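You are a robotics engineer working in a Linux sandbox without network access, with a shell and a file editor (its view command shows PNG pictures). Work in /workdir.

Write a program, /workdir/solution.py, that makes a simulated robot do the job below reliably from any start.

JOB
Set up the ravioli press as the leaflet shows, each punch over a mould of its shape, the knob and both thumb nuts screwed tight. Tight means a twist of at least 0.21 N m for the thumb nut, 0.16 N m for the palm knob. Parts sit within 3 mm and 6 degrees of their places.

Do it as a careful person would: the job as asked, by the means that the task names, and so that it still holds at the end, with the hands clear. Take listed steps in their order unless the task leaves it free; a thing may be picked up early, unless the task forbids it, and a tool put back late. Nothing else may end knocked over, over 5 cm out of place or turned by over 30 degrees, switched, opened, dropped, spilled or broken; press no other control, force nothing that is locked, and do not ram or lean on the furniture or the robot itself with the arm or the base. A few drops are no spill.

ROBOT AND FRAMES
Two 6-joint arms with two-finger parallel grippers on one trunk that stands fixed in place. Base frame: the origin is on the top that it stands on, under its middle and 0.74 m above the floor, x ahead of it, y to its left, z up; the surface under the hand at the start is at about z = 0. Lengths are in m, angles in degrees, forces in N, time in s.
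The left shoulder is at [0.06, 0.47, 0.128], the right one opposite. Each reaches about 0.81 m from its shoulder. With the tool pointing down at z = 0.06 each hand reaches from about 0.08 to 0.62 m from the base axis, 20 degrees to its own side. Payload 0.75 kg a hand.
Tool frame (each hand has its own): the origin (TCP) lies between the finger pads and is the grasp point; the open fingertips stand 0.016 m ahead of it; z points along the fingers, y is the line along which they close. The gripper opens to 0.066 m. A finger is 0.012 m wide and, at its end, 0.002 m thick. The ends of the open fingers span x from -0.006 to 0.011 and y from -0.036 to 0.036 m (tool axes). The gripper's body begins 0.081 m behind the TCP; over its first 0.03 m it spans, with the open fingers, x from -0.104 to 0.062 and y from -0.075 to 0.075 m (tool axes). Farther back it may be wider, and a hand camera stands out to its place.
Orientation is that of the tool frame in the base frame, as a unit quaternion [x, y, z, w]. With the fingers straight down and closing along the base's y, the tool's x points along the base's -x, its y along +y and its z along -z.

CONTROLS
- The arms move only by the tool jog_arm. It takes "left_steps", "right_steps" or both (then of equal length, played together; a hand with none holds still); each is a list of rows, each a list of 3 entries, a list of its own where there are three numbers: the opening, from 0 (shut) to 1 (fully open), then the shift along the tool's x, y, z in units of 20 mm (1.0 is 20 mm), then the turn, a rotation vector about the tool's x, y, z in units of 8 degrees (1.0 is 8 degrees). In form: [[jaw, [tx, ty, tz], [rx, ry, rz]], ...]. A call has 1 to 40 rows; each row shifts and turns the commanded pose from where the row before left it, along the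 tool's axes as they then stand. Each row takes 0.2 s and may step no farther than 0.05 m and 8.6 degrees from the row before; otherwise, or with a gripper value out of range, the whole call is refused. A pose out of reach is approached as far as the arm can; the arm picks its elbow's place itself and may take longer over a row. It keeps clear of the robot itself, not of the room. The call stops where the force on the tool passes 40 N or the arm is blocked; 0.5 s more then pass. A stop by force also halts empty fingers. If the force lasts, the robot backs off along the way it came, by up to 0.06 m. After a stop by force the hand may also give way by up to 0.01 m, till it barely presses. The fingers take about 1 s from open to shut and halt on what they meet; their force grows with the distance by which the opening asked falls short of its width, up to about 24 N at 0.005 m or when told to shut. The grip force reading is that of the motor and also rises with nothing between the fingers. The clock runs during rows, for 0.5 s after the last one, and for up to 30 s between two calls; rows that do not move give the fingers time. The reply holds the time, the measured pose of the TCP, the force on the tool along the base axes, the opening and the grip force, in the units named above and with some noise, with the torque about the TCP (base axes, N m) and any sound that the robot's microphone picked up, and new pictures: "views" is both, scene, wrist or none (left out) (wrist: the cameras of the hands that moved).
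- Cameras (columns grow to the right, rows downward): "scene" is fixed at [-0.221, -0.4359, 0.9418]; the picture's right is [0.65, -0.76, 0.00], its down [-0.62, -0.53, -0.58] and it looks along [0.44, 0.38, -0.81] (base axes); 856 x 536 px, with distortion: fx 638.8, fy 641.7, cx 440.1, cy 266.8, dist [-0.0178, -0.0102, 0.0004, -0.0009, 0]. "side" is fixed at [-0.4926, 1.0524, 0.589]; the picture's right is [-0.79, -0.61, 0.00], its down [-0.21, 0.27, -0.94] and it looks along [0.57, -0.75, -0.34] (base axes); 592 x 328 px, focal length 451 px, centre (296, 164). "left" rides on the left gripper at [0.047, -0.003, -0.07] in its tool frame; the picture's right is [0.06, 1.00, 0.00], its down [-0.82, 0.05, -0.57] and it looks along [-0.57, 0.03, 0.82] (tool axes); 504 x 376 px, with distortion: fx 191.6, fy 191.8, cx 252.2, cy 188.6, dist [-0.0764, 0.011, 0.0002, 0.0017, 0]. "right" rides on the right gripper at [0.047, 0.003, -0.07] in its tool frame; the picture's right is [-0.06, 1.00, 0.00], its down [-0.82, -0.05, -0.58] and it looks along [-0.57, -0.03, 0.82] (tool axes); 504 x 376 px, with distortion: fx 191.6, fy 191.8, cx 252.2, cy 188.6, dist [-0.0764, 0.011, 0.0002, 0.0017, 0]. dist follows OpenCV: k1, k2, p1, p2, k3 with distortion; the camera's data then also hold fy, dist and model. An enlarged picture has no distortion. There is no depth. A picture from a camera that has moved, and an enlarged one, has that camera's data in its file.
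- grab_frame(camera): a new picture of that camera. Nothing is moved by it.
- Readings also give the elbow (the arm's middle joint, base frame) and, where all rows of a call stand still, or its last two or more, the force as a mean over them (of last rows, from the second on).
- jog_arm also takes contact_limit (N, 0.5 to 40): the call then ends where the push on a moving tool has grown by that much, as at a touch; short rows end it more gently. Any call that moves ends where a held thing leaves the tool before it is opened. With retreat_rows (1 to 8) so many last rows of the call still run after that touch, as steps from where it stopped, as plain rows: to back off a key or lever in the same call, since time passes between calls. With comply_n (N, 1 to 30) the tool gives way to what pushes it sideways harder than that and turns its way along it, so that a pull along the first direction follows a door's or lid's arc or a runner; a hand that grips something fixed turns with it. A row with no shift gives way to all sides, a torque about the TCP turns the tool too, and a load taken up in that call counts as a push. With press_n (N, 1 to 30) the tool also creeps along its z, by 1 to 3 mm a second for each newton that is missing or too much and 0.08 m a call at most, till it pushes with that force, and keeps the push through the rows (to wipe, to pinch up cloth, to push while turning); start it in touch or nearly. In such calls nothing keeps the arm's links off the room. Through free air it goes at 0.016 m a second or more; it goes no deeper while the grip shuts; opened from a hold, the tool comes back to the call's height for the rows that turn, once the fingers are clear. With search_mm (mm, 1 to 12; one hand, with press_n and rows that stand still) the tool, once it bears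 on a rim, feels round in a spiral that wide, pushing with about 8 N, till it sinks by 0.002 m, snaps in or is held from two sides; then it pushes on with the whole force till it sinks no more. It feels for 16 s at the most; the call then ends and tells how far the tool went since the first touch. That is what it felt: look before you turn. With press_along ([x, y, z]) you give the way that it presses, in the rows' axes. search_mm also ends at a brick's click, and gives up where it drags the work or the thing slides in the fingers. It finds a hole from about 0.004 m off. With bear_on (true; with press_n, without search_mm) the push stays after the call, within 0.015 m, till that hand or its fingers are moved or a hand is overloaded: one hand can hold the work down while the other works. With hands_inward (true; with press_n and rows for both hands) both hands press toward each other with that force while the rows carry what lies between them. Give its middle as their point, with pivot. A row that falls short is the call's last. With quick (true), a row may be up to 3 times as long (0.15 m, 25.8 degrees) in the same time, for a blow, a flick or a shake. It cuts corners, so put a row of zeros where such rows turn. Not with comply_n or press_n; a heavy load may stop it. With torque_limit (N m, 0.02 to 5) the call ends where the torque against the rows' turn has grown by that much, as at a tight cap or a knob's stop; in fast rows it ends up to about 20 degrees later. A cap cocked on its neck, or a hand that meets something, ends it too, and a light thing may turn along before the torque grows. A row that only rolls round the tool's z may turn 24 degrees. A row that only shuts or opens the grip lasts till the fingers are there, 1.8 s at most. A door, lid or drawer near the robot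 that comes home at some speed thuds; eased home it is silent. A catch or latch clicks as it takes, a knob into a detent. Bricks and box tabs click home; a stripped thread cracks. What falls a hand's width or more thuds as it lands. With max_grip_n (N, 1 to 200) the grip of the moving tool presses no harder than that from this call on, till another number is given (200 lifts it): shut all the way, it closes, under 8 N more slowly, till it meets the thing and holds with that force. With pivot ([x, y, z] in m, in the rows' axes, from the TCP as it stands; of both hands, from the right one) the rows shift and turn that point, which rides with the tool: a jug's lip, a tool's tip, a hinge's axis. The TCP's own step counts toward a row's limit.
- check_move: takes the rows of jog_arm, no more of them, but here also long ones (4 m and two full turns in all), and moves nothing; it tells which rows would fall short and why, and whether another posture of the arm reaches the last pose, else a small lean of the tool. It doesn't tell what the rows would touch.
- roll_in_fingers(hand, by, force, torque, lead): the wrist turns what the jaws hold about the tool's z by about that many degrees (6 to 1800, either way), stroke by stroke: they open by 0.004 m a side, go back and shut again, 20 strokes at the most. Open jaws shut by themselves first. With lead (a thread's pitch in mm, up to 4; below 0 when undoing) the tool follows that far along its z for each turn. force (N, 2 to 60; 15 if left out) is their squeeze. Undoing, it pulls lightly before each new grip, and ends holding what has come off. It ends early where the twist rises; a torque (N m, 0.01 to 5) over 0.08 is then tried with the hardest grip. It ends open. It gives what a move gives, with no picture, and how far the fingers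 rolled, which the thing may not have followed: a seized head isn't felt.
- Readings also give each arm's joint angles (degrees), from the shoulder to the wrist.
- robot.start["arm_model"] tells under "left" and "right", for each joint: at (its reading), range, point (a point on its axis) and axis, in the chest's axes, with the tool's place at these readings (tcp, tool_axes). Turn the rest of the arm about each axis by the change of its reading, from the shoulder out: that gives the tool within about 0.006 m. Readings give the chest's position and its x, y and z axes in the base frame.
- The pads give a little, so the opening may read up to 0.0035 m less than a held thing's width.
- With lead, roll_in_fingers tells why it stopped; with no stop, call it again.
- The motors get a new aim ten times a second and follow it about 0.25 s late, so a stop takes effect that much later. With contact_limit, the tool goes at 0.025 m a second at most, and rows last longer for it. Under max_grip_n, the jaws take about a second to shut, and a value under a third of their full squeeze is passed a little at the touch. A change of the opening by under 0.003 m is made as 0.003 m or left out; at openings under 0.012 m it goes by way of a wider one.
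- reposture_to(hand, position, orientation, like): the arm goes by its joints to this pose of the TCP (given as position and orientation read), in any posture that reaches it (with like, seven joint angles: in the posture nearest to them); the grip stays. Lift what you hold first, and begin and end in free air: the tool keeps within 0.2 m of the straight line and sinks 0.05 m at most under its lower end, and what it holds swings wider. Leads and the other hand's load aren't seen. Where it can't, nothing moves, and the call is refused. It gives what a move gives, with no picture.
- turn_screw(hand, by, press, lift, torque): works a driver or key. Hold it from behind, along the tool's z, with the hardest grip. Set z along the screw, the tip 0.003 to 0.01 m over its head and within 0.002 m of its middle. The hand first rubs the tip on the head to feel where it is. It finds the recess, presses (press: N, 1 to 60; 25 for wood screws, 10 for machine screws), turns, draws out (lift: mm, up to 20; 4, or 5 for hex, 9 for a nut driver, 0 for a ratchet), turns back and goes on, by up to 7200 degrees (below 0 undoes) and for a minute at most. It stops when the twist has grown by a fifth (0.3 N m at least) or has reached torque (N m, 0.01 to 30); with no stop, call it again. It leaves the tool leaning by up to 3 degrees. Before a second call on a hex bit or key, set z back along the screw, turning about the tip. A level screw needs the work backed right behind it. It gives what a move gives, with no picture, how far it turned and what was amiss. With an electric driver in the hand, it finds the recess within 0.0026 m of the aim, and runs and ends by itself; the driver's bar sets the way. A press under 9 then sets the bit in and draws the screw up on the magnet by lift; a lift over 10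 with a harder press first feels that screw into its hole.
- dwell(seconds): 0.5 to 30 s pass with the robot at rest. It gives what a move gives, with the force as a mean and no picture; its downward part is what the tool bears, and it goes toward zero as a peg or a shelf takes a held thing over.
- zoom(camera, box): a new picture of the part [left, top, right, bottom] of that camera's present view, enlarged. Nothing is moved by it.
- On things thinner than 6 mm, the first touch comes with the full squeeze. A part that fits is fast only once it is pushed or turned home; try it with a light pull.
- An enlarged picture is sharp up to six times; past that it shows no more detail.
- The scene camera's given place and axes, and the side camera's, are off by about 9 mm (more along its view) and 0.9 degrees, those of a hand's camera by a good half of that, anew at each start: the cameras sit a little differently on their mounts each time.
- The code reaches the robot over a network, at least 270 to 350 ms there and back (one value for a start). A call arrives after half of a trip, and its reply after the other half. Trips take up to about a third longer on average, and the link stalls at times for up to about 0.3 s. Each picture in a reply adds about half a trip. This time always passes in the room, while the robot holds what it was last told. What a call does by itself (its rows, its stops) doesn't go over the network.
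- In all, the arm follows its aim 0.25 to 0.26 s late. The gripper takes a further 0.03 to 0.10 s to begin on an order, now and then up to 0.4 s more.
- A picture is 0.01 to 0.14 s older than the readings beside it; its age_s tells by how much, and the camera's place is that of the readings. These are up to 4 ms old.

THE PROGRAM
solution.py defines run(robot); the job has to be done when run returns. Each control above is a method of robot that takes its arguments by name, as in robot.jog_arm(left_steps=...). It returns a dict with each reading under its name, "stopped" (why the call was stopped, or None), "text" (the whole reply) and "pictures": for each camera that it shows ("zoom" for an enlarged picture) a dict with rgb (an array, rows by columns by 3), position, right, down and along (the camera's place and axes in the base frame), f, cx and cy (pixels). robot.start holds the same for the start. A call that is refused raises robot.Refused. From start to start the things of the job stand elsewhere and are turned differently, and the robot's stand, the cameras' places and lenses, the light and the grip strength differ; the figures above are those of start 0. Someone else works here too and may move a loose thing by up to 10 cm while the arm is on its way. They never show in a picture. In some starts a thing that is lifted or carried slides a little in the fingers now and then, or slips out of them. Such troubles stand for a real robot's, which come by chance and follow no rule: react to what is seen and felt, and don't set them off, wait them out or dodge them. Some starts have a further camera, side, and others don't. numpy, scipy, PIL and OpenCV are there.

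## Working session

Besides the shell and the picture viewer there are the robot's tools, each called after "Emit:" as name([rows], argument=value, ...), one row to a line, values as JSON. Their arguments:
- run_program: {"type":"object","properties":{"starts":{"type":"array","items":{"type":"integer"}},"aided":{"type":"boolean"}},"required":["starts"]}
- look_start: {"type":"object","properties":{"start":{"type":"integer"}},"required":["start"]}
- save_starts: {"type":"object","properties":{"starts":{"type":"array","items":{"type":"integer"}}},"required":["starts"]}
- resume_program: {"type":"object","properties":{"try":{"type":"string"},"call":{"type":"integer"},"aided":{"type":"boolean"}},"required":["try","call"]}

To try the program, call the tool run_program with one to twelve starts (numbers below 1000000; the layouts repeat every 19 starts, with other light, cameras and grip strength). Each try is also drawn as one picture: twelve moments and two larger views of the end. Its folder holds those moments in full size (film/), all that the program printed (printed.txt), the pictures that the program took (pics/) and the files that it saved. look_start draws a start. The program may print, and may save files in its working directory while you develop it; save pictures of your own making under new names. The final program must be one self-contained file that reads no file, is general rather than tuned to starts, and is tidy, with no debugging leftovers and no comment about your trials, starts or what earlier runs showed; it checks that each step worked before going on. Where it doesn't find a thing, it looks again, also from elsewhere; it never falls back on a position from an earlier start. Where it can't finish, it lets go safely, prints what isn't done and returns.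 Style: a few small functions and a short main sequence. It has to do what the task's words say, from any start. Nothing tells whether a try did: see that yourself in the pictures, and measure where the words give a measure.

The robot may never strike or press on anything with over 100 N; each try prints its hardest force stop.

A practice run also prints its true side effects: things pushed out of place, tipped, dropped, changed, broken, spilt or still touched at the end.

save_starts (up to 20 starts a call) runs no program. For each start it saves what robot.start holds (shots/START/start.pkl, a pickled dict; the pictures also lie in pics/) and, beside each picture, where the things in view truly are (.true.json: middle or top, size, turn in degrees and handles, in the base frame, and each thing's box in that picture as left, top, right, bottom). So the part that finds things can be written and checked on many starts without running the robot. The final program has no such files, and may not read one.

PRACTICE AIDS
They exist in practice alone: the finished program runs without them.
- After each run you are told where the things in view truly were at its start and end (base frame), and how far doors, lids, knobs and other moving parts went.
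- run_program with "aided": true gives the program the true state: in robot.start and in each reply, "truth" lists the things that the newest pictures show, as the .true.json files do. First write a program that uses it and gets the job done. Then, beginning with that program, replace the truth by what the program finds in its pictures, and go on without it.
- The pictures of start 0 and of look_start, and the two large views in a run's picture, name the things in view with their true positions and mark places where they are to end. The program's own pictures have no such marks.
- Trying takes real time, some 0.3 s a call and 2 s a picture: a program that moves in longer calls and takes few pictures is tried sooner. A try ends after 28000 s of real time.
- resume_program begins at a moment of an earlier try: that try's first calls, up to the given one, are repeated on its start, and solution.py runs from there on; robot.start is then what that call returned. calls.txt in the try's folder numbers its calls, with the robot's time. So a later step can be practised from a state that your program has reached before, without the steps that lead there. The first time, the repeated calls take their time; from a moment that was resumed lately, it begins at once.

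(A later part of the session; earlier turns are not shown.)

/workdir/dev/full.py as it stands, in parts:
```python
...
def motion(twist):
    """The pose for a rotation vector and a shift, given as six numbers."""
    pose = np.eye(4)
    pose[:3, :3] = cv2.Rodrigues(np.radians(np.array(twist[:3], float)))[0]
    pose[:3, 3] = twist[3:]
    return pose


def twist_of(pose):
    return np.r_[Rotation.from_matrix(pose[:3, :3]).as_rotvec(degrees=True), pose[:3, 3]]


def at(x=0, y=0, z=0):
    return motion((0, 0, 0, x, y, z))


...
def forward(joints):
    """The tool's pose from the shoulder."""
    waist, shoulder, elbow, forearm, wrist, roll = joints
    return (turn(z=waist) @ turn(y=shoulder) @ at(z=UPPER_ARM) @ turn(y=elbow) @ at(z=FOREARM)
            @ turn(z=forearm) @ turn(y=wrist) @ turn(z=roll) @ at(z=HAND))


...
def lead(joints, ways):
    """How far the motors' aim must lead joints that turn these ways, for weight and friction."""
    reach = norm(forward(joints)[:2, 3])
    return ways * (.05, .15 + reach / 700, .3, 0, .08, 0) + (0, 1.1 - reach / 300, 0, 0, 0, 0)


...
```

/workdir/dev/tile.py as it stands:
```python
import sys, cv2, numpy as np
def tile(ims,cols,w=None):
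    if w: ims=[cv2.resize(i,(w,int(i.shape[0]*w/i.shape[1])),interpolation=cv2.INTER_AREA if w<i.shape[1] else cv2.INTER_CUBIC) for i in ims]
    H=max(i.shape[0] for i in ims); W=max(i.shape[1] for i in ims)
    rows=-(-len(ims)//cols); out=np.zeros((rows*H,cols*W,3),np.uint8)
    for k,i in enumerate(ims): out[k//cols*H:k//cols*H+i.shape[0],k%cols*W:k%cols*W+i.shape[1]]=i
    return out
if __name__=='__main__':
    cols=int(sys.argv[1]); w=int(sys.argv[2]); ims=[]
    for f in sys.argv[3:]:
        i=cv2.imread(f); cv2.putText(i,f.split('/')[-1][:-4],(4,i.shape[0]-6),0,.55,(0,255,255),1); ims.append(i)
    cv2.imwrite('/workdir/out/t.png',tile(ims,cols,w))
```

```bash
cd /workdir && cat src/p6*.py src/p7*.py
```

```text
# ---------------------------------------------------------------- picking and placing

# grip: the tool's pose in the part's frame; part and goal: where the part is and is to be.
Plan = namedtuple('Plan', 'cost arm grip part goal')
LEANS = range(-36, 37, 4)


def twins(thing):
    """All poses in which a thing looks as it does now."""
    return [Thing(thing.kind, thing.pose @ turn(z=yaw), thing.score)
            for yaw in range(0, 360, thing.kind.symmetry or 15)]


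def grips(kind, leans, skew):
    yaws = {'carrier': (90, 270), 'top plate': range(0, 180, 15)}.get(kind.name, [0, 180][:1 + (leans[-1] > 45)])
    return [at(z=kind.pinch) @ turn(z=yaw + skew) @ turn(y=lean) @ DOWN @ at(*-PINCH)
            for yaw in yaws for lean in leans]


def span(kind, grip):
    """How thick a part is between the fingers; a square one may be held by its corners."""
    return (kind.width - 4) * (abs(grip[:2, 1]).sum() if kind.symmetry == 90 else 1) + 4


def easiest(arm, grip, things, obstacles, spread, rise):
    """Of several poses of a part, the one where a grip has most room and least strain, and its cost."""
    rated = []
    for thing in things:
        pose = thing.pose @ grip
        ease = min(arm.ease(pose), arm.ease(at(z=rise) @ pose)) if pose[2, 2] < -.45 else -1
        if ease > 0:
            rated.append((((180 - tilt_of(pose)) / 14) ** 2 + max(0, 1 - ease / 14) ** 2 * 3
                          + (arm.joints_for(pose)[5] / 120) ** 2, thing))
    best, width = (np.inf, None), span(things[0].kind, grip) + spread
    for cost, thing in sorted(rated, key=lambda pair: pair[0]):
        if cost < best[0]:
            points = apply(grip, hand_points(width))
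            room = np.min([gaps(apply(at(z=z) @ thing.pose, points), obstacles) for z in (0, 15, 30)], axis=0)
            room[-len(PALM):] -= 6
            cost += (np.maximum(0, 1 - room / 8) ** 2).sum()
            if room.min() > 0 and cost < best[0] and arm.allows(thing.pose @ grip, width):
                best = cost, thing
    return best


def plan(bench, part, goals, rise, leans, skew=0):
    """The best way for one hand to take a part to one of the goals, coming in from `rise` above."""
    best = Plan(np.inf, None, None, None, None)
    for grip, arm in product(sorted(grips(part.kind, leans, skew), key=lambda grip: grip[2, 2]), bench.arms):
        placing, goal = easiest(arm, grip, goals, bench.others(part), 6, rise)
        if placing < best.cost:
            picking, twin = easiest(arm, grip, twins(part), bench.others(part), 16, 25)
            if placing + picking < best.cost:
                best = Plan(placing + picking, arm, grip, twin, goal)
    return best if best.arm else None


def free_places(bench, part, tilt=0):
    """The ways to lay a part at the roomiest spot that both hands reach from straight above."""
    spots, others = np.mgrid[150:281:10, -70:71:10, 10:11].reshape(3, -1).T, bench.others(part)
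    room = np.min([thing.distance(spots) for thing in others], axis=0)
    x, y, _ = spots[np.argmax(np.minimum(room, 75) - norm(spots - (230, 0, 10), axis=1) / 20)]
    places = [lying(part.kind, x, y, yaw, tilt) for yaw in range(0, 360, 30)]
    room = np.array([min(place.distance(thing.points).min() for thing in others) for place in places])
    return [place for place, free in zip(places, room >= min(8, room.max())) if free]


def measure(bench, arm, part):
    """Takes a close look at a loose part."""
    view = arm.look(part.points, 30)
    seen = scrutinise(view, part, [], bench.others(part))
    dbg.draw(view, [seen], 'measure'); dbg.log('  measure', seen.score, view.n, seen.centre - part.centre, tilt_of(seen.pose))  #D
    if seen.score < .33 or norm(seen.centre - part.centre) > 10:
        raise Setback('it was not where it had been')
    return seen


def nearest_twin(thing, pose):
    """The same thing, with its frame turned about its axis to lie as near to a pose as its shape allows."""
    between = inv(thing.pose) @ pose
    yaw = np.degrees(np.arctan2(between[1, 0] - between[0, 1], between[0, 0] + between[1, 1]))
    step = thing.kind.symmetry
    return Thing(thing.kind, thing.pose @ turn(z=round(yaw / step) * step if step else yaw), thing.score)


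def pick(bench, part, way):
    arm = way.arm
    arm.opening = OPEN
    bench.travel(arm, at(z=35) @ way.part.pose @ way.grip)
    seen = nearest_twin(measure(bench, arm, part), way.part.pose)
    if norm(twist_of(inv(way.part.pose) @ seen.pose)[:3]) > 15:
        raise Setback('it did not lie as it had seemed to')
    pose, width = seen.pose @ way.grip, span(part.kind, way.grip)
    arm.opening = min(OPEN, width + 16)
    arm.settle(at(z=seen.bounds[1, 2] - apply(pose, PINCH)[2] + 12) @ pose, 2)
    arm.settle(at(z=4) @ pose, 2)
    arm.settle(pose, .8)
    arm.grip(0)
    dbg.log('  grip', arm.width, twist_of(inv(pose) @ arm.pose))  #D
    if not -5.5 < arm.width - width < 2:
        raise Setback('the fingers did not close on it squarely')
    bench.loose.remove(part)
    held = seen.moved(inv(arm.pose))
    arm.load, arm.source = held.moved(at(y=-held.centre[1])), seen
    arm.rise(35)


def check_load(arm):
    """Measures how the part sits in the fingers, where it may have slid or swung."""
    if arm.load.kind is SPRING:
        return
    expected, pivot = arm.load.moved(arm.pose), arm.pose @ at(*PINCH)
    view = arm.look(expected.points, 25)
    starts = [expected.moved(pivot @ turn(y=swing) @ inv(pivot) @ at(z=-slide))
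              for swing, slide in product((0, -6, 6, -13, 13), (0, 3, 6, 9))]
    seen = max((fit(view, start, (3, 3, 3, 3, 3, 3), (10, 7, 5, 3, 2, 2)) for start in starts),
               key=lambda thing: thing.score - norm(twist_of(inv(expected.pose) @ thing.pose)) / 150)
    dbg.draw(view, [seen], 'load'); dbg.log('  load', view.n, seen.score, twist_of(inv(expected.pose) @ seen.pose), arm.width)  #D
    if seen.score < .3:
        raise Setback('it no longer sits in the fingers as it did')
    arm.load = seen.moved(inv(arm.pose))


def drift(bench, arm):
    """How the press lies shifted as this hand, in its present posture, sees it."""
    view = arm.look([arm.pose[:3, 3]], 200).without([arm.load.moved(arm.pose)])
    blocks = PRESS.blocks + [block.shifted(*step.place) for step in bench.built for block in step.kind.blocks]
    seen = fit(view, Thing(PRESS._replace(blocks=blocks), bench.press.pose), (.1, .1, .1, 1, 1, 1), (5, 4, 3, 2, 2))
    dbg.draw(view, [seen], 'drift'); dbg.log('  drift', view.n, seen.score, twist_of(at(*-arm.pose[:3, 3]) @ seen.pose @ inv(bench.press.pose) @ at(*arm.pose[:3, 3])))  #D
    return seen.pose @ inv(bench.press.pose)


def let_go(arm):
    arm.load = None
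    arm.grip(arm.width + 9)
    arm.rise(20)
    arm.opening = OPEN
    arm.rise(20)


def lower(bench, arm, goal, depth):
    """Brings the held part to the goal; the last `depth` of the way it slides in a hole or on a post."""
    bench.travel(arm, at(z=depth + 27) @ goal.pose @ inv(arm.load.pose))
    for attempt in range(6):
        check_load(arm)
        due = nearest_twin(goal.moved(drift(bench, arm)) if depth else goal, arm.pose @ arm.load.pose)
        aside = turn(z=137 * attempt)[:2, 0] * .8 * max(0, attempt - 1) ** .5
        pose, foot = at(*aside) @ due.pose @ inv(arm.load.pose), arm.load.pose[:3, 3]
        if arm.ease(at(z=depth + 9) @ pose) < -1:
            raise Setback('it has swung too far in the fingers')
        arm.settle(at(z=depth + 9) @ pose, 2.5, foot)
        arm.settle(at(z=depth + 3) @ pose, .7 if depth else 1.5, foot)
        if arm.sink(pose, foot) < 3:
            return
        arm.rise(max(5, pose[2, 3] + depth + 15 - arm.pose[2, 3]))
    raise Setback('it did not go in')


def put_aside(bench, part):
    """The best way to take a part to the bench's middle, upright if that can be done."""
    leans = LEANS if tilt_of(part.pose) < 30 else range(-150, 151, 10)
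    for skew, tilt in product([0, 45][:1 + (part.kind.symmetry == 90)], part.kind.tilts):
        way = plan(bench, part, free_places(bench, part, tilt), 20, leans, skew)
        if way:
            return way
    return None


def choose(bench, parts, seat, depth, bearable):
    """One of the parts, the way to take it, and whether that leads only to the bench's middle."""
    for part in sorted(parts, key=lambda thing: tilt_of(thing.pose) / 90 - thing.score - thing.centre[2] / 10):
        way = tilt_of(part.pose) < 30 and plan(bench, part, twins(seat), depth + 28, LEANS)
        dbg.log('plan', part.kind.name, part.centre, tilt_of(part.pose), way and (way.cost, way.arm.hand, round(180 - tilt_of(way.grip))))  #D
        relay = None if way and way.cost < bearable else put_aside(bench, part)
        if relay or way:
            return part, relay or way, bool(relay)
    raise Setback('no hand can get at it' if parts else 'it was not found')


def fetch(bench, seat, depth):
    """Picks up a part for a seat, by way of the bench's middle if it must be gripped anew."""
    parts = [thing for thing in bench.loose if thing.kind is seat.kind]
    for bearable in (16, np.inf, np.inf, np.inf):
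        part, way, aside = choose(bench, parts, seat, depth, bearable)
        if aside: dbg.log('relay', way.goal.centre, tilt_of(way.goal.pose), way.cost, way.arm.hand, 180 - tilt_of(way.grip))  #D
        pick(bench, part, way)
        if not aside:
            return way
        lower(bench, way.arm, way.goal, 0)
        parts = [way.arm.load.moved(way.arm.pose)]
        bench.loose += parts
        let_go(way.arm)
    raise Setback('it could not be set upright')
# ---------------------------------------------------------------- the job

@dataclass(eq=False)
class Step:
    kind: Kind
    place: tuple  # where the part ends on the press
    drop: float  # how far above that it is let go
    depth: float  # how far it has slid in by then
    proud: float = 0  # how much higher it may then seem to sit
    tight: float = 0  # its twist in N m


LEAFLET = [*[Step(ROUND_MOULD, (x, y, 12), 4, 6) for x, y in ROUND_ROW],
           *[Step(SQUARE_MOULD, (x, y, 12), 4, 6) for x, y in SQUARE_ROW],
           *[Step(SPRING, (x, y, 22), 8, 92, proud=6) for x, y in POSTS],
           Step(CARRIER, (0, 0, 72), 0, 44),
           *[Step(ROUND_PUNCH, (x, y, 56), 1, 25) for x, y in ROUND_ROW],
           *[Step(SQUARE_PUNCH, (x, y, 56), 1, 25) for x, y in SQUARE_ROW],
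           Step(PLATE, (0, 0, 94), 0, 22),
           *[Step(NUT, (x, y, 99), 9, 8, proud=8, tight=.21) for x, y in POSTS],
           Step(KNOB, (0, 0, 118), 7, 7, proud=8, tight=.16)]
WRIST_FRICTION = .2  # N m: the most that the wrist's torque reads too high


def inspect(bench, view, seat):
    """How a picture shows a part at or just over its seat."""
    seen = max((fit(view, seat.moved(at(z=z)), (4, 4, 4, 2, 2, 4), behind=bench.others(seat)) for z in (0, -3, 4, 8)),
               key=lambda thing: thing.score - norm(thing.centre - seat.centre) / 100)
    dbg.draw(view, [seen], 'seat'); dbg.log('SEAT', view.n, seat.kind.name, seen.score, twist_of(inv(seat.pose) @ seen.pose), agreement(view, votes_for(view, seat.kind.colour), seen))  #D
    return rated(view, votes_for(view, seat.kind.colour), seen)


def sits(part, seat, proud=0):
    """Whether a part is in its seat, or at most `proud` over it."""
    off = twist_of(inv(seat.pose) @ part.pose)
    return part.score > .35 and norm(off[:2]) < 5 + proud and norm(off[3:5]) < 3.5 and abs(off[5]) < 3 + proud


def run_down(arm, opening):
    """One long stroke. Tells whether it met resistance."""
    met = False
    try:
        arm.roll(300, 60, torque_limit=.16)
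    except Setback:
        met = True
    dbg.log('STROKE', met, arm.joints[5], arm.torque, arm.width, arm.pose[:3, 3])  #D
    arm.grip(opening)
    if met:  # only now has the wrist come to rest at its aim
        arm.aim = np.r_[arm.aim[:5], arm.joints[5]]
    return met


def draw_up(arm, opening, torque):
    """A short stroke in small steps. Tells whether it reached the torque."""
    for _ in range(10):
        arm.roll(2)
        dbg.log('DRAW', arm.joints[5], arm.aim[5], arm.torque, arm.width, arm.pose[:3, 3])  #D
        reached = arm.torque > torque
        if reached:
            break
    arm.grip(opening)
    return reached


def screw(bench, seat, tight):
    """Turns a nut or the knob down its thread, stroke by stroke, until it is tight."""
    arm, hold, opening = bench.nearer(seat.centre), max(20, seat.kind.pinch + 2), seat.kind.width + 16
    start, above = (arm.upright(apply(seat.pose, (0, 0, hold + z)), (0, 0, 0), 150) for z in (0, 45))
    bench.travel(arm, above)
    arm.settle(above, 3)
    for _ in range(18):
        arm.settle(start, 1.3, (0, 0, 0))
        dbg.draw(arm.look(seat.points, 25), [], 'roll')  #D
        arm.grip(0)
        if arm.width < seat.kind.width - 8:
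            raise Setback('it is no longer on its thread')
        if run_down(arm, opening):
            arm.roll(arm.joints_for(start)[5] - arm.aim[5])
            arm.settle(start, 1.3, (0, 0, 0))
            arm.grip(0)
            if draw_up(arm, opening, tight + WRIST_FRICTION):
                break
        arm.roll(arm.joints_for(start)[5] - arm.aim[5])
    else:
        raise Setback('it did not come tight')
    arm.opening = OPEN
    arm.nudge(above)
    if not sits(inspect(bench, arm.look(seat.points, 25), seat), seat):
        raise Setback('it is tight but not down')


def put_in(bench, step):
    seat = bench.seat(step)
    way = fetch(bench, seat.moved(at(z=step.drop)), step.depth)
    lower(bench, way.arm, way.goal, step.depth)
    let_go(way.arm)
    if not sits(inspect(bench, way.arm.look(seat.points, 25), seat), seat, step.proud):
        raise Setback('it does not sit in its place')
    bench.built[step] = seat


def free_hands(bench):
    """Sets down what a hand still holds, however it hangs in the fingers, and opens them."""
    for arm in bench.arms:
        arm.bias = np.zeros(6)
        if arm.load and arm.width > 2:
            grip = inv(arm.load.pose)
            goal = easiest(arm, grip, free_places(bench, arm.load), bench.others(), 6, 30)[1] or arm.source
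            bench.travel(arm, at(z=30) @ goal.pose @ grip)
            arm.sink(goal.pose @ grip, arm.load.pose[:3, 3])
        if arm.opening < OPEN:
            let_go(arm)


def review(bench, steps, yaw=0):
    """Looks whether these steps' parts are in their seats, from a second and third side if need be."""
    for step in steps:
        seat = bench.seat(step)
        bench.built.pop(step, None)
        for side in (70, -70, 0):
            seen = inspect(bench, bench.view(seat.centre, 130 + seat.radius, 25 + seat.radius, yaw + side), seat)
            if sits(seen, seat, step.proud):
                bench.built[step] = seat
                break
        else:
            bench.note([seen], .5)


def recover(bench, step, count):
    """Takes stock after a setback."""
    free_hands(bench)
    bench.loose, shift = [], 12 * (count % 5) * (-1) ** count
    review(bench, dict.fromkeys([step] + bench.uncovered()), shift)
    survey(bench, shift)


def do_step(bench, step):
    if step.kind in COVERS:
        review(bench, bench.uncovered())
        if bench.undone()[0] is not step:
            raise Setback('a part under it is out of its seat')
    if step not in bench.built:
        put_in(bench, step)
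    if step.tight:
        screw(bench, bench.built[step], step.tight)
        bench.tightened.add(step)


def assemble(bench):
    setbacks, failed = [], None
    setbacks, failed = dbg.pending(LEAFLET)  #D
    while bench.undone():
        step = bench.undone()[0]
        try:
            if failed:
                recover(bench, failed, len(setbacks))
            else:
                dbg.save(bench, setbacks, None)  #D
                do_step(bench, step)
            failed = None
        except Setback as setback:
            print(f'{step.kind.name}: {setback}')
            setbacks, failed = setbacks + [step], step
            dbg.log('SETBACK', step.kind.name, setback); dbg.save(bench, setbacks, failed)  #D
            if setbacks.count(step) > 7:
                raise


def run(robot):
    robot = dbg.Spy(robot)  #D
    bench = Bench(robot, LEAFLET)
    try:
        dbg.resume(bench, globals())  #D
        find_press(bench)
        survey(bench)
        assemble(bench)
        print('The press is set up.')
    except (Setback, robot.Refused) as trouble:
        print(f'Stopped, as {trouble}. Not done:', ', '.join(step.kind.name for step in bench.undone()))
    with suppress(Setback, robot.Refused):
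        free_hands(bench)
    for arm in bench.arms:
        with suppress(Setback, robot.Refused):
            bench.park(arm)
    dbg.save(bench, [], None)  #D
```

```bash
cd /workdir && cat dev/mock.py dev/dbg.py dev/ed.py dev/sm.py dev/rawp.py dev/off.py dev/truth.py dev/build.py; ls runs | tail -30; ls dev
```

```text
"""smoke test: python dev/mock.py runs/X/s/58.pkl"""
import sys,os,pickle; sys.path.insert(0,'/workdir/dev')
import full as F, numpy as np, dbg
from full import *
state=os.path.abspath(sys.argv[1]); os.system('rm -rf /tmp/mock; mkdir /tmp/mock'); os.chdir('/tmp/mock')
dbg.keep=lambda v:setattr(v,'n',0); dbg.draw=lambda *a:0
B=[]
class Robot:
    class Refused(Exception): pass
    start=pickle.load(open('/workdir/shots/0/start.pkl','rb'))
    def __init__(s): s.r={k:v for k,v in s.start.items() if k!='pictures'}; s.r.update(stopped=None,text='')
    def arm(s,h): return B[0].arms[h=='right']
    def jog_arm(s,left_steps=None,right_steps=None,**o):
        h='left' if left_steps else 'right'; a=s.arm(h); rows=left_steps or right_steps; assert 0<len(rows)<=40
        for r in rows: assert 0<=r[0]<=1 and norm(r[1])*20<=50 and (norm(r[2])*8<=8.6 or norm(r[2][:2])+norm(r[1])<1e-6 and abs(r[2][2])<=3),r
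        q=a.aim-lead(a.aim,a.ways)+np.random.randn(6)*.03; P=a.shoulder@forward(q)
        near=min(B[0].loose+[Thing(s.kind,B[0].press.pose@at(*s.place)) for s in LEAFLET[-3:]],key=lambda t:norm(t.centre-a.pose[:3,3]))
        w=max(a.opening,(a.load or near).kind.width or 0)
        s.r.update({h+'_position':P[:3,3]/1000,h+'_orientation':Rotation.from_matrix(P[:3,:3]).as_quat(),h+'_gripper_width':w/1000}); s.r['clock']+=.2*len(rows)+.9
        return {**s.r,'stopped':'torque' if 'torque_limit' in o and np.random.rand()<.3 else None,h+'_wrist_torque':[0,0,np.random.rand()*.5]}
    def check_move(s,**o): return {'text':'every row is in reach'}
    def roll_in_fingers(s,**o): return {**s.r,'text':'the twist reached tight'}
    def zoom(s,camera,box):
        a=s.arm(camera); P=a.reading@a.mount
        return {**s.r,'pictures':{'zoom':dict(rgb=np.random.randint(0,255,(376,504,3),np.uint8),f=200,cx=252,cy=188,position=P[:3,3]/1000,right=P[:3,0],down=P[:3,1],along=P[:3,2])}}
fit0,ag0=F.fit,F.agreement
def fit(v,t,*a,**k): fit0(v,t,*a,**k); return Thing(t.kind,t.pose,.9)
F.fit=fit; F.agreement=lambda *a:(ag0(*a),1)[1]; F.guesses=lambda *a:[]; F.rated=lambda v,vo,t,o=():t
def find(b): B.append(b); dbg.restore(b,vars(F),state)
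F.find_press=find; F.survey=lambda *a:0
F.run(Robot()); print('calls',dbg.CALLS[0],'clock',dbg.LAST['clock']); os.system('grep -E "SETBACK|relay" log.txt | cut -c1-100| head')
import pickle, cv2, numpy as np, os, time
np.set_printoptions(suppress=True,linewidth=200,precision=2)
SKIP=[0]; RESUMED=[]; N=[0]; T0=time.time(); CALLS=[0]; ON=[True]; LAST={}
def fmt(a):
    if isinstance(a,(float,np.floating)): return '%.2f'%a
    return str(a)
def log(*a):
    if ON[0]: open('log.txt','a').write('[%d %ds] '%(CALLS[0],time.time()-T0)+' '.join(fmt(x) for x in a)+'\n')
def keep(view):
    N[0]+=1; view.n=N[0]
    if ON[0]:
        os.makedirs('v',exist_ok=True); pickle.dump(view.args,open('v/%03d.pkl'%N[0],'wb'))
def draw(view,things,tag='',save=True):
    im=view.rgb[:,:,::-1].astype(np.uint8).copy()
    cs,_=cv2.findContours((view.blind>0).astype(np.uint8),cv2.RETR_LIST,cv2.CHAIN_APPROX_SIMPLE); cv2.drawContours(im,cs,-1,(255,0,255),1)
    for t in things:
        P,_=t.edges(view.eye)
        U=view.project(P)
        for p in U:
            if abs(p).max()<5000: cv2.circle(im,tuple(((p-.5)*16).astype(int).tolist()),9,(0,255,0),-1,cv2.LINE_AA,4)
        p=np.clip(U.mean(0),10,(420,360)).astype(int); cv2.putText(im,''.join(w[:2] for w in t.kind.name.split())+' %.2f'%t.score,tuple(p.tolist()),0,.45,(255,255,0),1)
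    if save and ON[0]:
        os.makedirs('d',exist_ok=True); cv2.imwrite('d/%03d_%s.jpg'%(view.n,tag),im)
    return im
KNOWN=set(['stopped','text','clock','chest position','chest axes','pictures','truth']+[h+'_'+k for h in('left','right') for k in('position','orientation','ft_force','wrist_torque','gripper_width','gripper_force','joint angles','elbow')])
class Spy:
    def __init__(s,r):
        s.r=r; s.start=r.start; s.Refused=r.Refused; cv2.setNumThreads(1)
        if s.start.get('clock',1)!=0: s.start={**pickle.load(open('/workdir/shots/0/start.pkl','rb')),'clock':1}
    def __getattr__(s,k):
        f=getattr(s.r,k)
        def g(**a):
            CALLS[0]+=1; r=f(**a); LAST.update(r)
            if r.get('stopped') or k!='check_move' and any(w in r['text'] for w in ('reach','measured one','sound','heard','thud','crack')): log('!!',k,r.get('stopped'),'|',' '.join(l for l in r['text'].splitlines() if not l.startswith(('left_','right_','chest','clock')))[:400])
            new=[x for x in r if x not in KNOWN and 'allow a turn' not in x and 'times; it has' not in x and 'mean force' not in x and 'stops so far' not in x]
            if new and k!='check_move': log('!!NEW',k,{x:r[x] for x in new})
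            return r
        return g
def raw(arm,n):
    if ON[0]: open('raw.txt','a').write(' '.join('%.3f'%x for x in [CALLS[0],arm.side,n,*arm.aim,*arm.joints,arm.width,*arm.reply[arm.hand+'_ft_force']])+'\n')
PEND=[[],None]
def save(bench,setbacks,failed):
    clock=LAST.get('clock'); pk=lambda L:[(t.kind.name,t.pose,t.score) for t in L]; ix=lambda L:[bench.steps.index(s) for s in L]
    os.makedirs('s',exist_ok=True)
    pickle.dump(dict(run=os.getcwd(),clock=clock,calls=CALLS[0],n=N[0],press=bench.press.pose,loose=pk(bench.loose),built=ix(bench.built),tightened=ix(bench.tightened),setbacks=ix(setbacks),failed=failed and bench.steps.index(failed),
        arms=[{k:(v if k not in('load','source') else v and pk([v])) for k,v in a.__dict__.items() if k not in('robot','reply')} for a in bench.arms]),open('s/%d.pkl'%CALLS[0],'wb'))
    if not failed: log('SAVED',CALLS[0],clock,ix(bench.undone()+bench.steps[-1:])[0]+(not bench.undone()))
def restore(bench,G,f):
    d=pickle.load(open(f,'rb')); K={k.name:k for k in G.values() if isinstance(k,G['Kind'])}; un=lambda L:[G['Thing'](K[n],p,s) for n,p,s in L]; S=bench.steps
    if 'done' in d: d.update(built=range(d['done']),tightened=range(16,d['done']),setbacks=[d['done']]*bool(d.get('attempt')),failed=d['done'] if d.get('attempt') else None)
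    bench.press=G['Thing'](K['press'],d['press']); bench.fixed=G['fixtures'](bench.press); bench.loose=un(d['loose'])
    bench.built={S[i]:bench.seat(S[i]) for i in d['built']}; bench.tightened={S[i] for i in d['tightened']}
    for a,x in zip(bench.arms,d['arms']):
        a.__dict__.update(x); a.load=a.load and un(a.load)[0]; a.source=a.source and un(a.source)[0]
    PEND[:]=d['setbacks'][-1:],d['failed']; CALLS[0]=d['calls']; N[0]=d['n']
def pending(S): return [S[i] for i in PEND[0]],None if PEND[1] is None else S[PEND[1]]
def resume(bench,G):
    if bench.arms[0].robot.start.get('clock',1)==0: return None
    RESUMED.append(1)
    return restore(bench,G,open('/workdir/dev/resume.txt').read().strip())

def safe(f):
    def g(*a,**k):
        try: return f(*a,**k)
        except Exception as e: log('!!DBG',f.__name__,repr(e))
    return g
save,draw,raw,keep=map(safe,(save,draw,raw,keep))
def sub(f,a,b,n=1):
    import glob
    f=glob.glob('/workdir/src/p%d*'%f)[0] if isinstance(f,int) else f
    s=open(f).read(); assert s.count(a)>=1,(f,a); assert n==0 or s.count(a)==1,('multi',f,a); open(f,'w').write(s.replace(a,b))
def put(f,name,text):
    """replace a top-level def or a method by name"""
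    import glob,re
    f=glob.glob('/workdir/src/p%d*'%f)[0]; L=open(f).read().split('\n')
    i=[k for k,l in enumerate(L) if re.match(r'\s*def %s\('%name,l)]; assert len(i)==1,(name,i); i=i[0]
    ind=len(L[i])-len(L[i].lstrip()); j=i+1
    while j<len(L) and (not L[j].strip() or len(L[j])-len(L[j].lstrip())>ind): j+=1
    if text:
        while not L[j-1].strip(): j-=1
    open(f,'w').write('\n'.join(L[:i]+(text.strip('\n').split('\n') if text else [])+L[j:]))
"""python dev/sm.py run [from to] : summary, or the log between two calls"""
import sys,re
run=sys.argv[1]; L=open(run+'/log.txt').read().replace('np.float64','').splitlines()
def sq(l): return re.sub(r'\s+',' ',re.sub(r'(\d\.\d\d)\d+',r'\1',re.sub(r'^\[(\d+) \d+s\]',r'\1',l))).replace('[ ','[')
def one(l): return re.sub(r'\[[^\]]*\]',lambda m:re.sub(r'-?\d+\.\d*',lambda n:'%.1f'%float(n[0]),m[0]),sq(l))
if len(sys.argv)>3:
    pat=sys.argv[4] if len(sys.argv)>4 else 'settle|found'
    for l in L:
        if int(sys.argv[2])<=int(l[1:].split()[0])<=int(sys.argv[3]) and not re.search(pat,l): print(one(l)[:330 if '!!' in l else 150])
else:
    out=''
    for l in L:
        w=sq(l).split()
        if w[1]=='SAVED': out+=f'\n#{w[4]}@{w[0]}'
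        elif w[1]=='plan': out+=' plan('+(re.sub(r"[(),']",'',' '.join(w[-3:])).replace('ight','').replace('eft','') if w[-1] not in('None','False') else '-')+')'
        elif w[1]=='relay': out+=' RELAY'
        elif w[1]=='measure': out+=' m'+w[2][1:]
        elif w[1]=='load': out+=' l'+w[3][1:]
        elif w[1]=='SEAT': out+=' S'+(lambda v:'%.2f/%.2f t%.0f xy%.1f z%.1f'%(v[0],v[7],(v[1]**2+v[2]**2)**.5,(v[4]**2+v[5]**2)**.5,v[6]))([float(x) for x in re.findall(r'-?[\d.]+(?:e[-+]\d+)?',re.search(r'[\d.]+ \[.*',sq(l))[0])]).replace('0.','.')
        elif w[1]=='SETBACK': out+=f' **{w[0]}:'+' '.join(w[2:])[:60]+'**'
    print(run,out,'\nend',L[-1][:14])
from off import *
import sys
run=sys.argv[1]; D=np.loadtxt(run+'/raw.txt'); S=pickle.load(open(sorted(glob.glob(run+'/s/*'))[0],'rb'))
for d in D[(D[:,0]>=int(sys.argv[2]))&(D[:,0]<=int(sys.argv[3]))]:
    a=S['arms'][int(d[1]<0)]; P=inv(S['press'])@a['shoulder']@forward(d[9:15]+a['errors'][:6]); A=inv(S['press'])@a['shoulder']@forward(d[3:9]+a['errors'][:6])
    print(int(d[0]),'LR'[int(d[1]<0)],int(d[2]),apply(P,PINCH).round(1),'aim',(apply(A,PINCH)-apply(P,PINCH)).round(0),'w',d[15],'F',d[16:19].round(0),'y',P[:2,1].round(1))
import sys; sys.path.insert(0,'/workdir/dev')
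from full import *
import full, glob, pickle, time
from tile import tile
from truth import truth
dbg.ON[0]=False
def load(run,n):
    v=View(*pickle.load(open(f'{run}/v/{n:03d}.pkl','rb'))); v.n=n; return v
def show(ims,cols,w=None): cv2.imwrite('/workdir/out/t.png',tile(ims,cols,w))
def layout(run): return int(run.split('start')[1])%19
import glob,json
def truth(s):
    T={}
    for f in glob.glob(f'/workdir/shots/{s}/pics/*.true.json'):
        for t in json.load(open(f))['things']: T[(t['name'],tuple(t['centre']))]=t
    return list(T.values())
import glob,sys,re
src='\n\n'.join(open(f).read() for f in sorted(glob.glob('/workdir/src/p*.py')))
open('/workdir/dev/full.py','w').write(src)
if len(sys.argv)>1 and sys.argv[1]=='final':
    src=''.join(l for l in src.splitlines(True) if not l.rstrip().endswith('#D'))
elif len(sys.argv)>1: src+='\n\n'+open(sys.argv[1]).read()
open('/workdir/solution.py','w').write(src); compile(src,'s','exec'); print(len(src.splitlines()),'lines')
import symtable,builtins
top=symtable.symtable(src,'s','exec'); known={s.get_name() for s in top.get_symbols() if s.is_assigned() or s.is_imported()}|set(dir(builtins)); used=set()
def walk(t):
    for s in t.get_symbols():
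        if s.is_global() and s.is_referenced():
            used.add(s.get_name())
            if s.get_name() not in known: print('UNDEFINED',t.get_name(),s.get_name())
    for c in t.get_children(): walk(c)
walk(top)
if sys.argv[1:]==['final']: print('unused',known-used-set(dir(builtins)))
016_start83
016_start85
017_start69
018_start83
019_start69
020_start100
020_start101
020_start102
020_start104
020_start105
020_start106
020_start112
020_start95
020_start96
020_start97
020_start98
020_start99
021_start102
021_start104
021_start112
021_start95
022_start112
023_start114
023_start115
023_start117
023_start118
023_start122
023_start125
023_start130
023_start131
__pycache__
build.py
cal2.py
col.py
dbg.py
dims.py
ed.py
fr.py
fr2.py
fr3.py
fr4.py
full.py
geo1.py
geo2.py
geo3.py
geo4.py
geo5.py
geo6.py
geo7.py
geo8.py
lib.py
mock.py
montage.py
off.py
rawp.py
rec.py
rec2.py
rec3.py
resume.txt
sm.py
t1.py
t2.py
tile.py
truth.py
vis.py
x.py
```

```bash
cd /workdir && python dev/sm.py runs/023_start130 | cut -c1-330; grep -n '!!' runs/023_start130/log.txt | cut -c1-300 | head -12
```

```text
runs/023_start130 
#0@66 plan(6.84 r 0) m.82 l.93 S.87/.92 t1 xy.7 z-1.2
#1@100 plan(7.73 r 8) m.88 l.95 S.91/.90 t1 xy.2 z-.6
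#2@125 plan(12.97 r 20) m.87 l.95 S.94/.86 t1 xy1.3 z-.2
#3@162 plan(6.98 r 0) m.83 l.90 S.88/.93 t1 xy.2 z-1.0
#4@187 plan(6.90 r 0) m.91 l.95 S.88/.93 t0 xy.2 z-.3
#5@209 plan(8.74 l 8) m.85 l.87 S.97/.85 t0 xy.4 z-.4
#6@242 plan(4.30 r 20) m.58 S.59/.66 t0 xy1.0 z4.0
#7@275 plan(0.20 l 0) m.56 S.62/.55 t0 xy.7 z.0
#8@303 S.91/.98 t2 xy.9 z-1.3 S.94/.95 t1 xy.2 z-1.1 S.89/.96 t0 xy.6 z-1.1 S.81/.98 t4 xy.7 z-.5 S.88/.95 t1 xy.5 z-.9 S.85/.94 t1 xy.2 z-.4 S.77/.62 t0 xy1.0 z.0 S.59/.58 t0 xy.5 z-3.0 plan(2.78 l 12) m.83 **340:carrier stopped in row 6 (left hand): the held thing left th** S.28/.00 t1 xy.4 z-.6 S.31/.00 t9 xy3.1 z1.5 S.29/.00
#8@405 S.90/.97 t2 xy.8 z-.9 S.90/.95 t1 xy.4 z-1.0 S.91/.97 t0 xy.5 z-.9 S.81/.98 t2 xy.7 z-1.1 S.86/.95 t1 xy.6 z-.6 S.86/.95 t1 xy.1 z-.2 S.68/.54 t0 xy.8 z-3.0 S.70/.59 t0 xy1.1 z.0 plan(2.77 l 12) m.84 l.72 S.93/.72 t0 xy.7 z.7
#9@458 plan(3.87 r 0) m.97 l.86 S.98/.93 t0 xy.6 z-.7
#10@487 plan(5.55 r 12) m.68 l.62 S.98/.91 t0 xy.7 z-.5
#11@517 plan(12.19 r 28) m.99 l.00 **576:round punch the hand did not get to its place** S.10/-.00 t3 xy1.2 z2.2 S.09/.00 t0 xy.0 z-3.0 S.12/-.00 t3 xy.9 z-1.9 S.91/.98 t0 xy1.0 z-.2 S.97/.96 t0 xy.7 z-.4
#11@631 plan(-) RELAY m.47 l.65 plan(2.73 l 0) m.80 l.69 S.98/.93 t0 xy.6 z-.5
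#12@683 plan(3.11 r 0) m.96 l.78 S1.00/.98 t0 xy.6 z-.7
#13@709 plan(14.18 r 4) m.56 l.00 S.98/.93 t0 xy.8 z-.1
#14@740 plan(-) **740:square punch no hand can get at it** S.25/.01 t3 xy.6 z7.9 S.30/-.00 t3 xy.6 z.3 S.12/-.00 t2 xy.6 z.7 S1.00/.99 t1 xy1.4 z-.9 S.97/.87 t0 xy.8 z-.6 S.97/.95 t0 xy.7 z-.5 S.98/.98 t1 xy.3 z.0 S.87/.97 t7 xy3.0 z1.8 S.98/.93 t1 xy.8 z-.1
#14@797 plan(-) **797:square punch no hand can get at it** S.11/.00 t2 xy.5 z8.7 S.14/-.00 t2 xy.6 z4.7 S.23/.00 t3 xy.4 z7.5 S.93/.99 t1 xy1.2 z-.4 S.91/.97 t0 xy.8 z-.6 S.98/.96 t0 xy.9 z-.7 S1.00/.95 t0 xy1.3 z-.3 S1.00/.96 t0 xy1.1 z.0
#14@855 plan(-) **855:square punch no hand can get at it** S.24/.00 t3 xy.4 z7.5 S.36/-.00 t6 xy5.7 z9.5 S.00/-.01 t0 xy.0 z.0 S.93/.98 t1 xy1.5 z-.3 S.98/.92 t0 xy.9 z-.7 S.97/.96 t0 xy.5 z-.5 S.98/.97 t1 xy.8 z.3 S.95/.99 t0 xy.9 z.0
#14@909 plan(-) **909:square punch no hand can get at it** S.21/.00 t3 xy.3 z7.1 S.24/.00 t3 xy3.5 z5.2 S.33/.01 t4 xy1.8 z7.7 S.91/.98 t0 xy1.2 z-.2 S.97/.95 t0 xy.7 z-.5 S.97/.96 t0 xy.3 z-.7 S1.00/.97 t2 xy2.0 z-.2 S.85/.97 t5 xy2.3 z1.6 S.95/.93 t1 xy1.0 z-.5
#14@965 plan(-) **965:square punch no hand can get at it** S.29/.01 t1 xy2.1 z7.7 S.27/-.00 t4 xy.7 z.5 S.14/-.00 t2 xy.6 z4.7 S.93/.98 t1 xy1.5 z-.4 S.97/.88 t0 xy.6 z-.6 S.98/.96 t0 xy.4 z-.5 S.98/.97 t1 xy.7 z.2 S.83/.97 t7 xy3.1 z2.0 S.96/.94 t2 xy.1 z.2
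#14@1021 plan(-) **1021:square punch no hand can get at it** S.00/-.00 t0 xy.0 z.0 S.12/.00 t2 xy.7 z.7 S.25/.01 t3 xy.4 z7.7 S.93/.99 t1 xy1.6 z-.4 S.88/.97 t0 xy.8 z-.6 S1.00/.97 t1 xy.5 z-.9 S1.00/.96 t1 xy.9 z-.2 S.91/.96 t4 xy2.5 z1.4
#14@1079 plan(-) **1079:square punch no hand can get at it** S.23/.01 t3 xy.6 z7.7 S.30/-.00 t3 xy.4 z.2 S.29/-.00 t2 xy1.4 z1.2 S.95/.98 t1 xy1.4 z-.3 S1.00/.85 t0 xy.6 z-.6 S.88/.95 t0 xy.8 z-.3 S1.00/.97 t0 xy.6 z.0 S.83/.95 t5 xy2.4 z1.6
#14@1142 plan(-) **1142:square punch no hand can get at it**
#14@1144 
end [1144 1707s] S
329:[340 506s] !! jog_arm stopped in row 6 (left hand): the held thing left the tool; the commanded pose is now the measured one | left joints allow a turn about the tool's z of: [50.0, -300.0] stopped in row 6 (left hand): the held thing left the tool; the commanded pose is now the measured one
330:[340 506s] !!NEW jog_arm {'stopped in row 6 (left hand)': 'the held thing left the tool; the commanded pose is now the measured one'}
493:[550 825s] !! jog_arm None | right hand out of reach, approached as far as the arm can: row 19 (row 19: the arm would meet the robot's body; short by 0.012 m and 1.0 degrees) right joints allow a turn about the tool's z of: [0.0, -30.0]
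494:[550 825s] !!NEW jog_arm {'right hand out of reach, approached as far as the arm can': "row 19 (row 19: the arm would meet the robot's body; short by 0.012 m and 1.0 degrees)"}
507:[560 838s] !! jog_arm None | right hand out of reach, approached as far as the arm can: row 27 (row 27: the arm is stretched; short by 0.009 m and 3.0 degrees) right joints allow a turn about the tool's z of: [320.0, -20.0]
508:[560 838s] !!NEW jog_arm {'right hand out of reach, approached as far as the arm can': 'row 27 (row 27: the arm is stretched; short by 0.009 m and 3.0 degrees)'}
527:[577 859s] !! jog_arm None | right hand out of reach, approached as far as the arm can: row 6 (row 6: the arm is stretched; short by 0.008 m and 4.0 degrees) right joints allow a turn about the tool's z of: [280.0, -70.0]
528:[577 859s] !!NEW jog_arm {'right hand out of reach, approached as far as the arm can': 'row 6 (row 6: the arm is stretched; short by 0.008 m and 4.0 degrees)'}
529:[578 860s] !! jog_arm None | right hand out of reach, approached as far as the arm can: row 1 (row 1: the arm is stretched; short by 0.009 m and 0.0 degrees) right joints allow a turn about the tool's z of: [280.0, -70.0]
530:[578 860s] !!NEW jog_arm {'right hand out of reach, approached as far as the arm can': 'row 1 (row 1: the arm is stretched; short by 0.009 m and 0.0 degrees)'}
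534:[581 863s] !! jog_arm None | right hand out of reach, approached as far as the arm can: row 1 (row 1: the arm is stretched; short by 0.024 m and 7.0 degrees) right joints allow a turn about the tool's z of: [280.0, -60.0]
535:[581 863s] !!NEW jog_arm {'right hand out of reach, approached as far as the arm can': 'row 1 (row 1: the arm is stretched; short by 0.024 m and 7.0 degrees)'}
```

```bash
cd /workdir && cat > dev/eoff.py <<'E'
"""fit the rigid offset E between my aim and what the arm does, over windows of long moves"""
from off import *
for run in sys.argv[1:]:
    D=np.loadtxt(run+'/raw.txt'); print(run)
    for side in (1,-1):
        d=D[(D[:,1]==side)]
        prev=np.vstack([d[:1,9:15],d[:-1,9:15]])
        k=(d[:,2]>7)&(abs(d[:,9:15]-prev)[:,:3].max(1)>3); d=d[k]
        for w in np.array_split(d,max(1,len(d)//25)):
            A=[forward(x[3:9]-lead(x[3:9],np.zeros(6))) for x in w]; J=[forward(x[9:15]) for x in w]
            f=lambda v:np.concatenate([twist_of(inv(j)@motion(v)@a)*(5,5,5,1,1,1) for a,j in zip(A,J)])
            s=least_squares(f,np.zeros(6),loss='soft_l1',f_scale=3); c=at(300,-300*side,0)
            print(side,int(w[0,0]),int(w[-1,0]),twist_of(inv(c)@motion(s.x)@c).round(1),np.median(abs(s.fun)).round(1))
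E
python dev/build.py; cd dev; python eoff.py ../runs/023_start{130,114,118,115}
```

```text
1218 lines
../runs/023_start130
1 8 324 [ 0.6 -0.2 -0.3  1.2  1.  -3.6] 1.6
1 333 418 [-0.1  0.5 -0.2  0.7 -0.3 -3.5] 1.8
1 420 746 [-0.3  0.5  0.3  2.2 -0.7 -2. ] 1.7
1 748 844 [-0.4  0.5  0.3  3.2 -0.6 -1.5] 1.5
1 846 952 [-0.5  0.4  0.2  3.  -0.3 -1.9] 1.4
1 954 1042 [-0.5  0.5  0.3  2.6  0.5 -1. ] 1.4
1 1052 1140 [-0.7  0.4  0.5  2.6  0.8 -0.4] 1.4
-1 17 176 [-0.2  0.1 -0.2  0.1 -0.2 -1.8] 1.9
-1 177 383 [-0.3  0.5 -0.3  2.8 -0.9 -5.8] 1.8
-1 385 609 [ 0.4  1.  -0.4  5.9  1.5 -2.9] 2.7
-1 611 819 [1.5 0.6 1.5 4.  5.9 0.7] 1.8
-1 821 927 [1.7 0.5 1.4 4.1 5.3 2.3] 1.8
-1 933 1043 [1.6 0.3 1.4 4.3 6.  2.1] 1.7
-1 1045 1144 [1.7 0.6 1.4 4.  5.8 1.7] 1.7
../runs/023_start114
1 3 194 [-0.7  0.2 -0.3 -1.  -0.7 -1.2] 1.8
1 198 425 [-0.7  0.4 -0.3  0.4 -2.1 -1.4] 1.8
1 427 994 [-0.9  0.3 -0.4  0.8 -1.8  0.5] 1.8
-1 18 143 [-0.4 -0.6 -0.   1.3 -0.5 -1.3] 1.3
-1 145 272 [-0.5  0.2 -0.1  1.1 -0.9 -4.9] 1.7
-1 278 440 [-0.4  0.  -0.2  2.1 -1.3 -5.2] 1.7
-1 477 794 [-0.7  0.1 -0.5  1.8 -2.2 -8. ] 2.2
../runs/023_start118
1 4 206 [-0.8 -0.2 -0.4  0.6 -1.3  3.7] 1.5
1 208 347 [-0.5 -0.2 -0.3 -0.3 -0.6  6.2] 1.2
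1 349 577 [-0.7 -0.1 -0.3 -0.9  0.1  6. ] 1.6
1 579 679 [-0.9 -0.1 -0.4 -0.4 -0.4  5.2] 1.5
1 683 780 [-0.9  0.  -0.5  0.6  0.2  2.4] 1.6
1 784 880 [-0.8  0.1 -0.4  0.3  0.4  3.1] 1.8
1 882 974 [-0.6 -0.7 -0.1  0.3 -0.8  3.1] 1.4
1 976 1054 [-0.7 -0.5  0.   1.  -1.1  3.9] 1.7
1 1055 1142 [-0.7 -0.2 -0.  -0.5 -0.3  3.5] 1.7
1 1153 1250 [-0.6 -0.  -0.1 -1.   1.   3.3] 1.7
1 1254 1350 [-0.7  0.  -0.1 -1.  -0.1  4.4] 1.7
1 1352 1452 [-1.  -0.2  0.  -0.1 -0.2  8.2] 1.6
1 1454 1534 [-0.7 -0.   0.  -1.4 -0.1  6.3] 1.6
1 1536 1614 [-0.9 -0.1 -0.  -2.   0.4  8.1] 1.8
-1 17 166 [ 0.1  0.2 -0.2 -0.1 -0.4 -2.9] 2.1
-1 182 503 [ 0.5  0.2 -0.3  0.5  0.7 -1.2] 2.1
-1 512 680 [ 0.7 -0.4 -0.2  0.9  1.3  2.4] 1.7
-1 682 849 [ 0.3 -0.9 -0.1  1.3  0.4  2.5] 1.7
-1 851 998 [ 0.5  0.4 -0.6  4.3  1.  -1.1] 1.7
-1 1008 1201 [ 0.2  0.5 -0.6  4.9  1.2 -3.4] 1.7
-1 1203 1335 [ 0.3  1.  -0.7  6.7  2.1 -5.8] 2.3
-1 1337 1485 [ 0.4  0.8 -0.6  7.1  3.1 -3.4] 1.8
-1 1487 1611 [ 0.1  0.9 -0.7  7.3  3.3 -5.5] 1.8
../runs/023_start115
1 4 238 [-0.4 -0.2 -0.4  1.4 -1.1  1.2] 1.7
1 246 459 [-0.4 -0.3 -0.6  1.8 -0.3  2.5] 1.4
1 465 623 [-0.3 -0.2 -0.5  1.8  0.1  1.2] 1.2
1 625 706 [-0.2  0.5 -0.4  0.9 -0.3 -3.8] 1.7
1 710 784 [-1.5  0.2 -0.4 -6.2 -0.1 10.4] 8.5
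1 786 1032 [ -16.8   -5.7  -83.3 -609.5 -138.3  110. ] 81.5
1 1035 1146 [-1.1  1.9 -0.6 -8.6 -3.7 -6. ] 3.7
1 1149 1245 [-0.3  1.  -0.1 -3.7 -1.2 -4.9] 1.5
1 1247 1311 [-0.4  1.3 -0.3 -4.3 -1.9 -6.8] 1.7
1 1313 1392 [-0.3  1.8 -0.3 -4.1 -1.8 -9.8] 1.5
1 1394 1470 [-0.6  1.6 -0.4 -4.  -1.9 -8.2] 1.6
-1 17 227 [ 0.7 -0.2 -0.2 -0.5 -0.1  2.7] 1.7
-1 228 666 [ 0.8 -0.  -0.4  1.5  0.9  1. ] 1.8
-1 670 877 [ 1.  -0.  -0.5  1.8  1.   2.1] 1.7
-1 887 1013 [ 0.8  0.8 -0.6  2.1  0.2  1.5] 3.6
-1 1020 1471 [ -36.5    3.4 -151.8 -501.9 -279.5  206.3] 37.0
```

```bash
cd /workdir && python dev/sm.py runs/023_start115 770 800 'settle|found|NEW|SEARCH' | cut -c1-300 | head -30; awk '$1>=778 && $1<=795' runs/023_start115/raw.txt | awk '{printf "%d %d n%d aim",$1,$2,$3; for(i=4;i<=9;i++)printf " %.0f",$i; printf " j"; for(i=10;i<=15;i++)printf " %.0f",$i; print ""}'
```

```text
771 SEAT 210 round punch 0.00 [0.0 0.0 0.0 0.0 0.0 0.0] 0.00
771 travel left 159.47 [417.0 116.6 159.5] [-46.0 41.5 48.1 2.2 90.8 -119.0]
773 SEAT 211 round punch 0.00 [0.0 0.0 0.0 0.0 0.0 0.0] 0.00
773 travel left 159.47 [423.2 88.5 159.5] [-47.7 48.3 36.5 2.2 95.6 19.3]
775 SEAT 212 round punch 0.00 [0.0 0.0 0.0 0.0 0.0 0.0] 0.00
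775 travel left 159.47 [429.9 104.7 159.5] [-45.9 46.2 40.1 2.2 94.1 -48.9]
777 SEAT 213 round punch 0.00 [0.0 0.0 0.0 0.0 0.0 0.0] 0.00
777 travel left 163.62 [357.6 52.8 163.6] [-55.8 44.2 42.8 2.2 93.4 -119.1]
779 SEAT 214 square punch 0.00 [0.0 0.0 0.0 -0.0 0.0 0.0] 0.00
779 travel left 163.62 [359.2 25.6 163.6] [-57.3 51.5 29.9 2.2 99.0 19.3]
780 !! jog_arm None | left hand out of reach, approached as far as the arm can: row 18 (row 18: joint 6 at its end (1 is at the shoulder); short by 0.00 m and 4.0 degrees) left joints allow a turn about the tool's z of: [0.0, -350.0]
781 SEAT 215 square punch 0.00 [0.0 0.0 0.0 -0.0 0.0 0.0] 0.00
781 travel left 163.62 [368.0 39.8 163.6] [-55.7 49.1 34.1 2.2 97.1 -49.0]
783 SEAT 216 square punch 0.00 [0.0 0.0 0.0 -0.0 0.0 0.0] 0.00
783 travel left 163.62 [356.1 115.1 163.6] [-51.5 32.3 62.1 2.2 85.9 -119.0]
785 SEAT 217 square punch 0.00 [0.0 0.0 0.0 0.0 0.0 0.0] 0.00
785 travel left 163.62 [359.7 88.0 163.6] [-53.2 37.4 54.0 2.2 88.9 19.3 ]
787 SEAT 218 square punch 0.00 [0.0 0.0 0.0 0.0 0.0 0.0] 0.00
787 travel left 163.62 [367.4 102.8 163.6] [-51.4 35.9 56.5 2.2 88.0 -48.9]
789 SEAT 219 square punch 0.00 [0.0 0.0 0.0 0.0 0.0 0.0] 0.00
789 travel left 163.62 [354.3 177.3 163.6] [-46.1 22.9 76.0 2.2 81.5 -118.8]
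791 SEAT 220 square punch 0.00 [0.0 0.0 0.0 0.0 0.0 0.0] 0.00
791 travel left 163.62 [360.3 150.7 163.6] [-48.0 27.4 69.5 2.2 83.5 19.3]
793 SEAT 221 square punch 0.00 [0.0 0.0 0.0 0.0 0.0 0.0] 0.00
793 travel left 163.62 [366.6 166.1 163.6] [-46.0 26.1 71.4 2.2 82.8 -48.7]
795 SEAT 222 square punch 0.00 [0.0 0.0 0.0 0.0 0.0 0.0] 0.00
795 travel left 220.00 [300.0 500.0 280.0] [5.8 -10.1 90.3 2.2 100.1 4.8]
796 !! jog_arm None | left hand out of reach, approached as far as the arm can: row 6 (row 6: joint 5 at its end (1 is at the shoulder); short by 0.02 m and 0.0 degrees) left joints allow a turn about the tool's z of: [80.0, -30.0]
796 travel right 220.00 [126.7 -109.4 273.2] [78.6 13.2 67.4 2.3 101.3 34.7]
798 travel left 325.00 [300.0 500.0 280.0] [5.8 -10.1 90.3 2.2 100.1 4.8]
778 1 n11 aim -56 44 42 2 93 -119 j -110 -20 99 0 98 38
780 1 n20 aim -57 52 30 2 99 19 j -109 -25 102 0 100 175
782 1 n12 aim -56 49 34 2 97 -49 j -113 -23 102 1 100 102
784 1 n12 aim -51 33 62 2 86 -119 j -113 -9 92 1 95 29
786 1 n20 aim -53 38 54 2 89 19 j -113 -13 95 1 96 169
788 1 n12 aim -51 36 56 2 88 -49 j -115 -12 94 1 96 96
790 1 n12 aim -46 23 76 2 81 -119 j -114 2 81 1 95 23
792 1 n20 aim -48 28 69 2 83 19 j -114 -1 85 1 95 162
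794 1 n12 aim -46 27 71 2 83 -49 j -116 0 83 1 95 90
```

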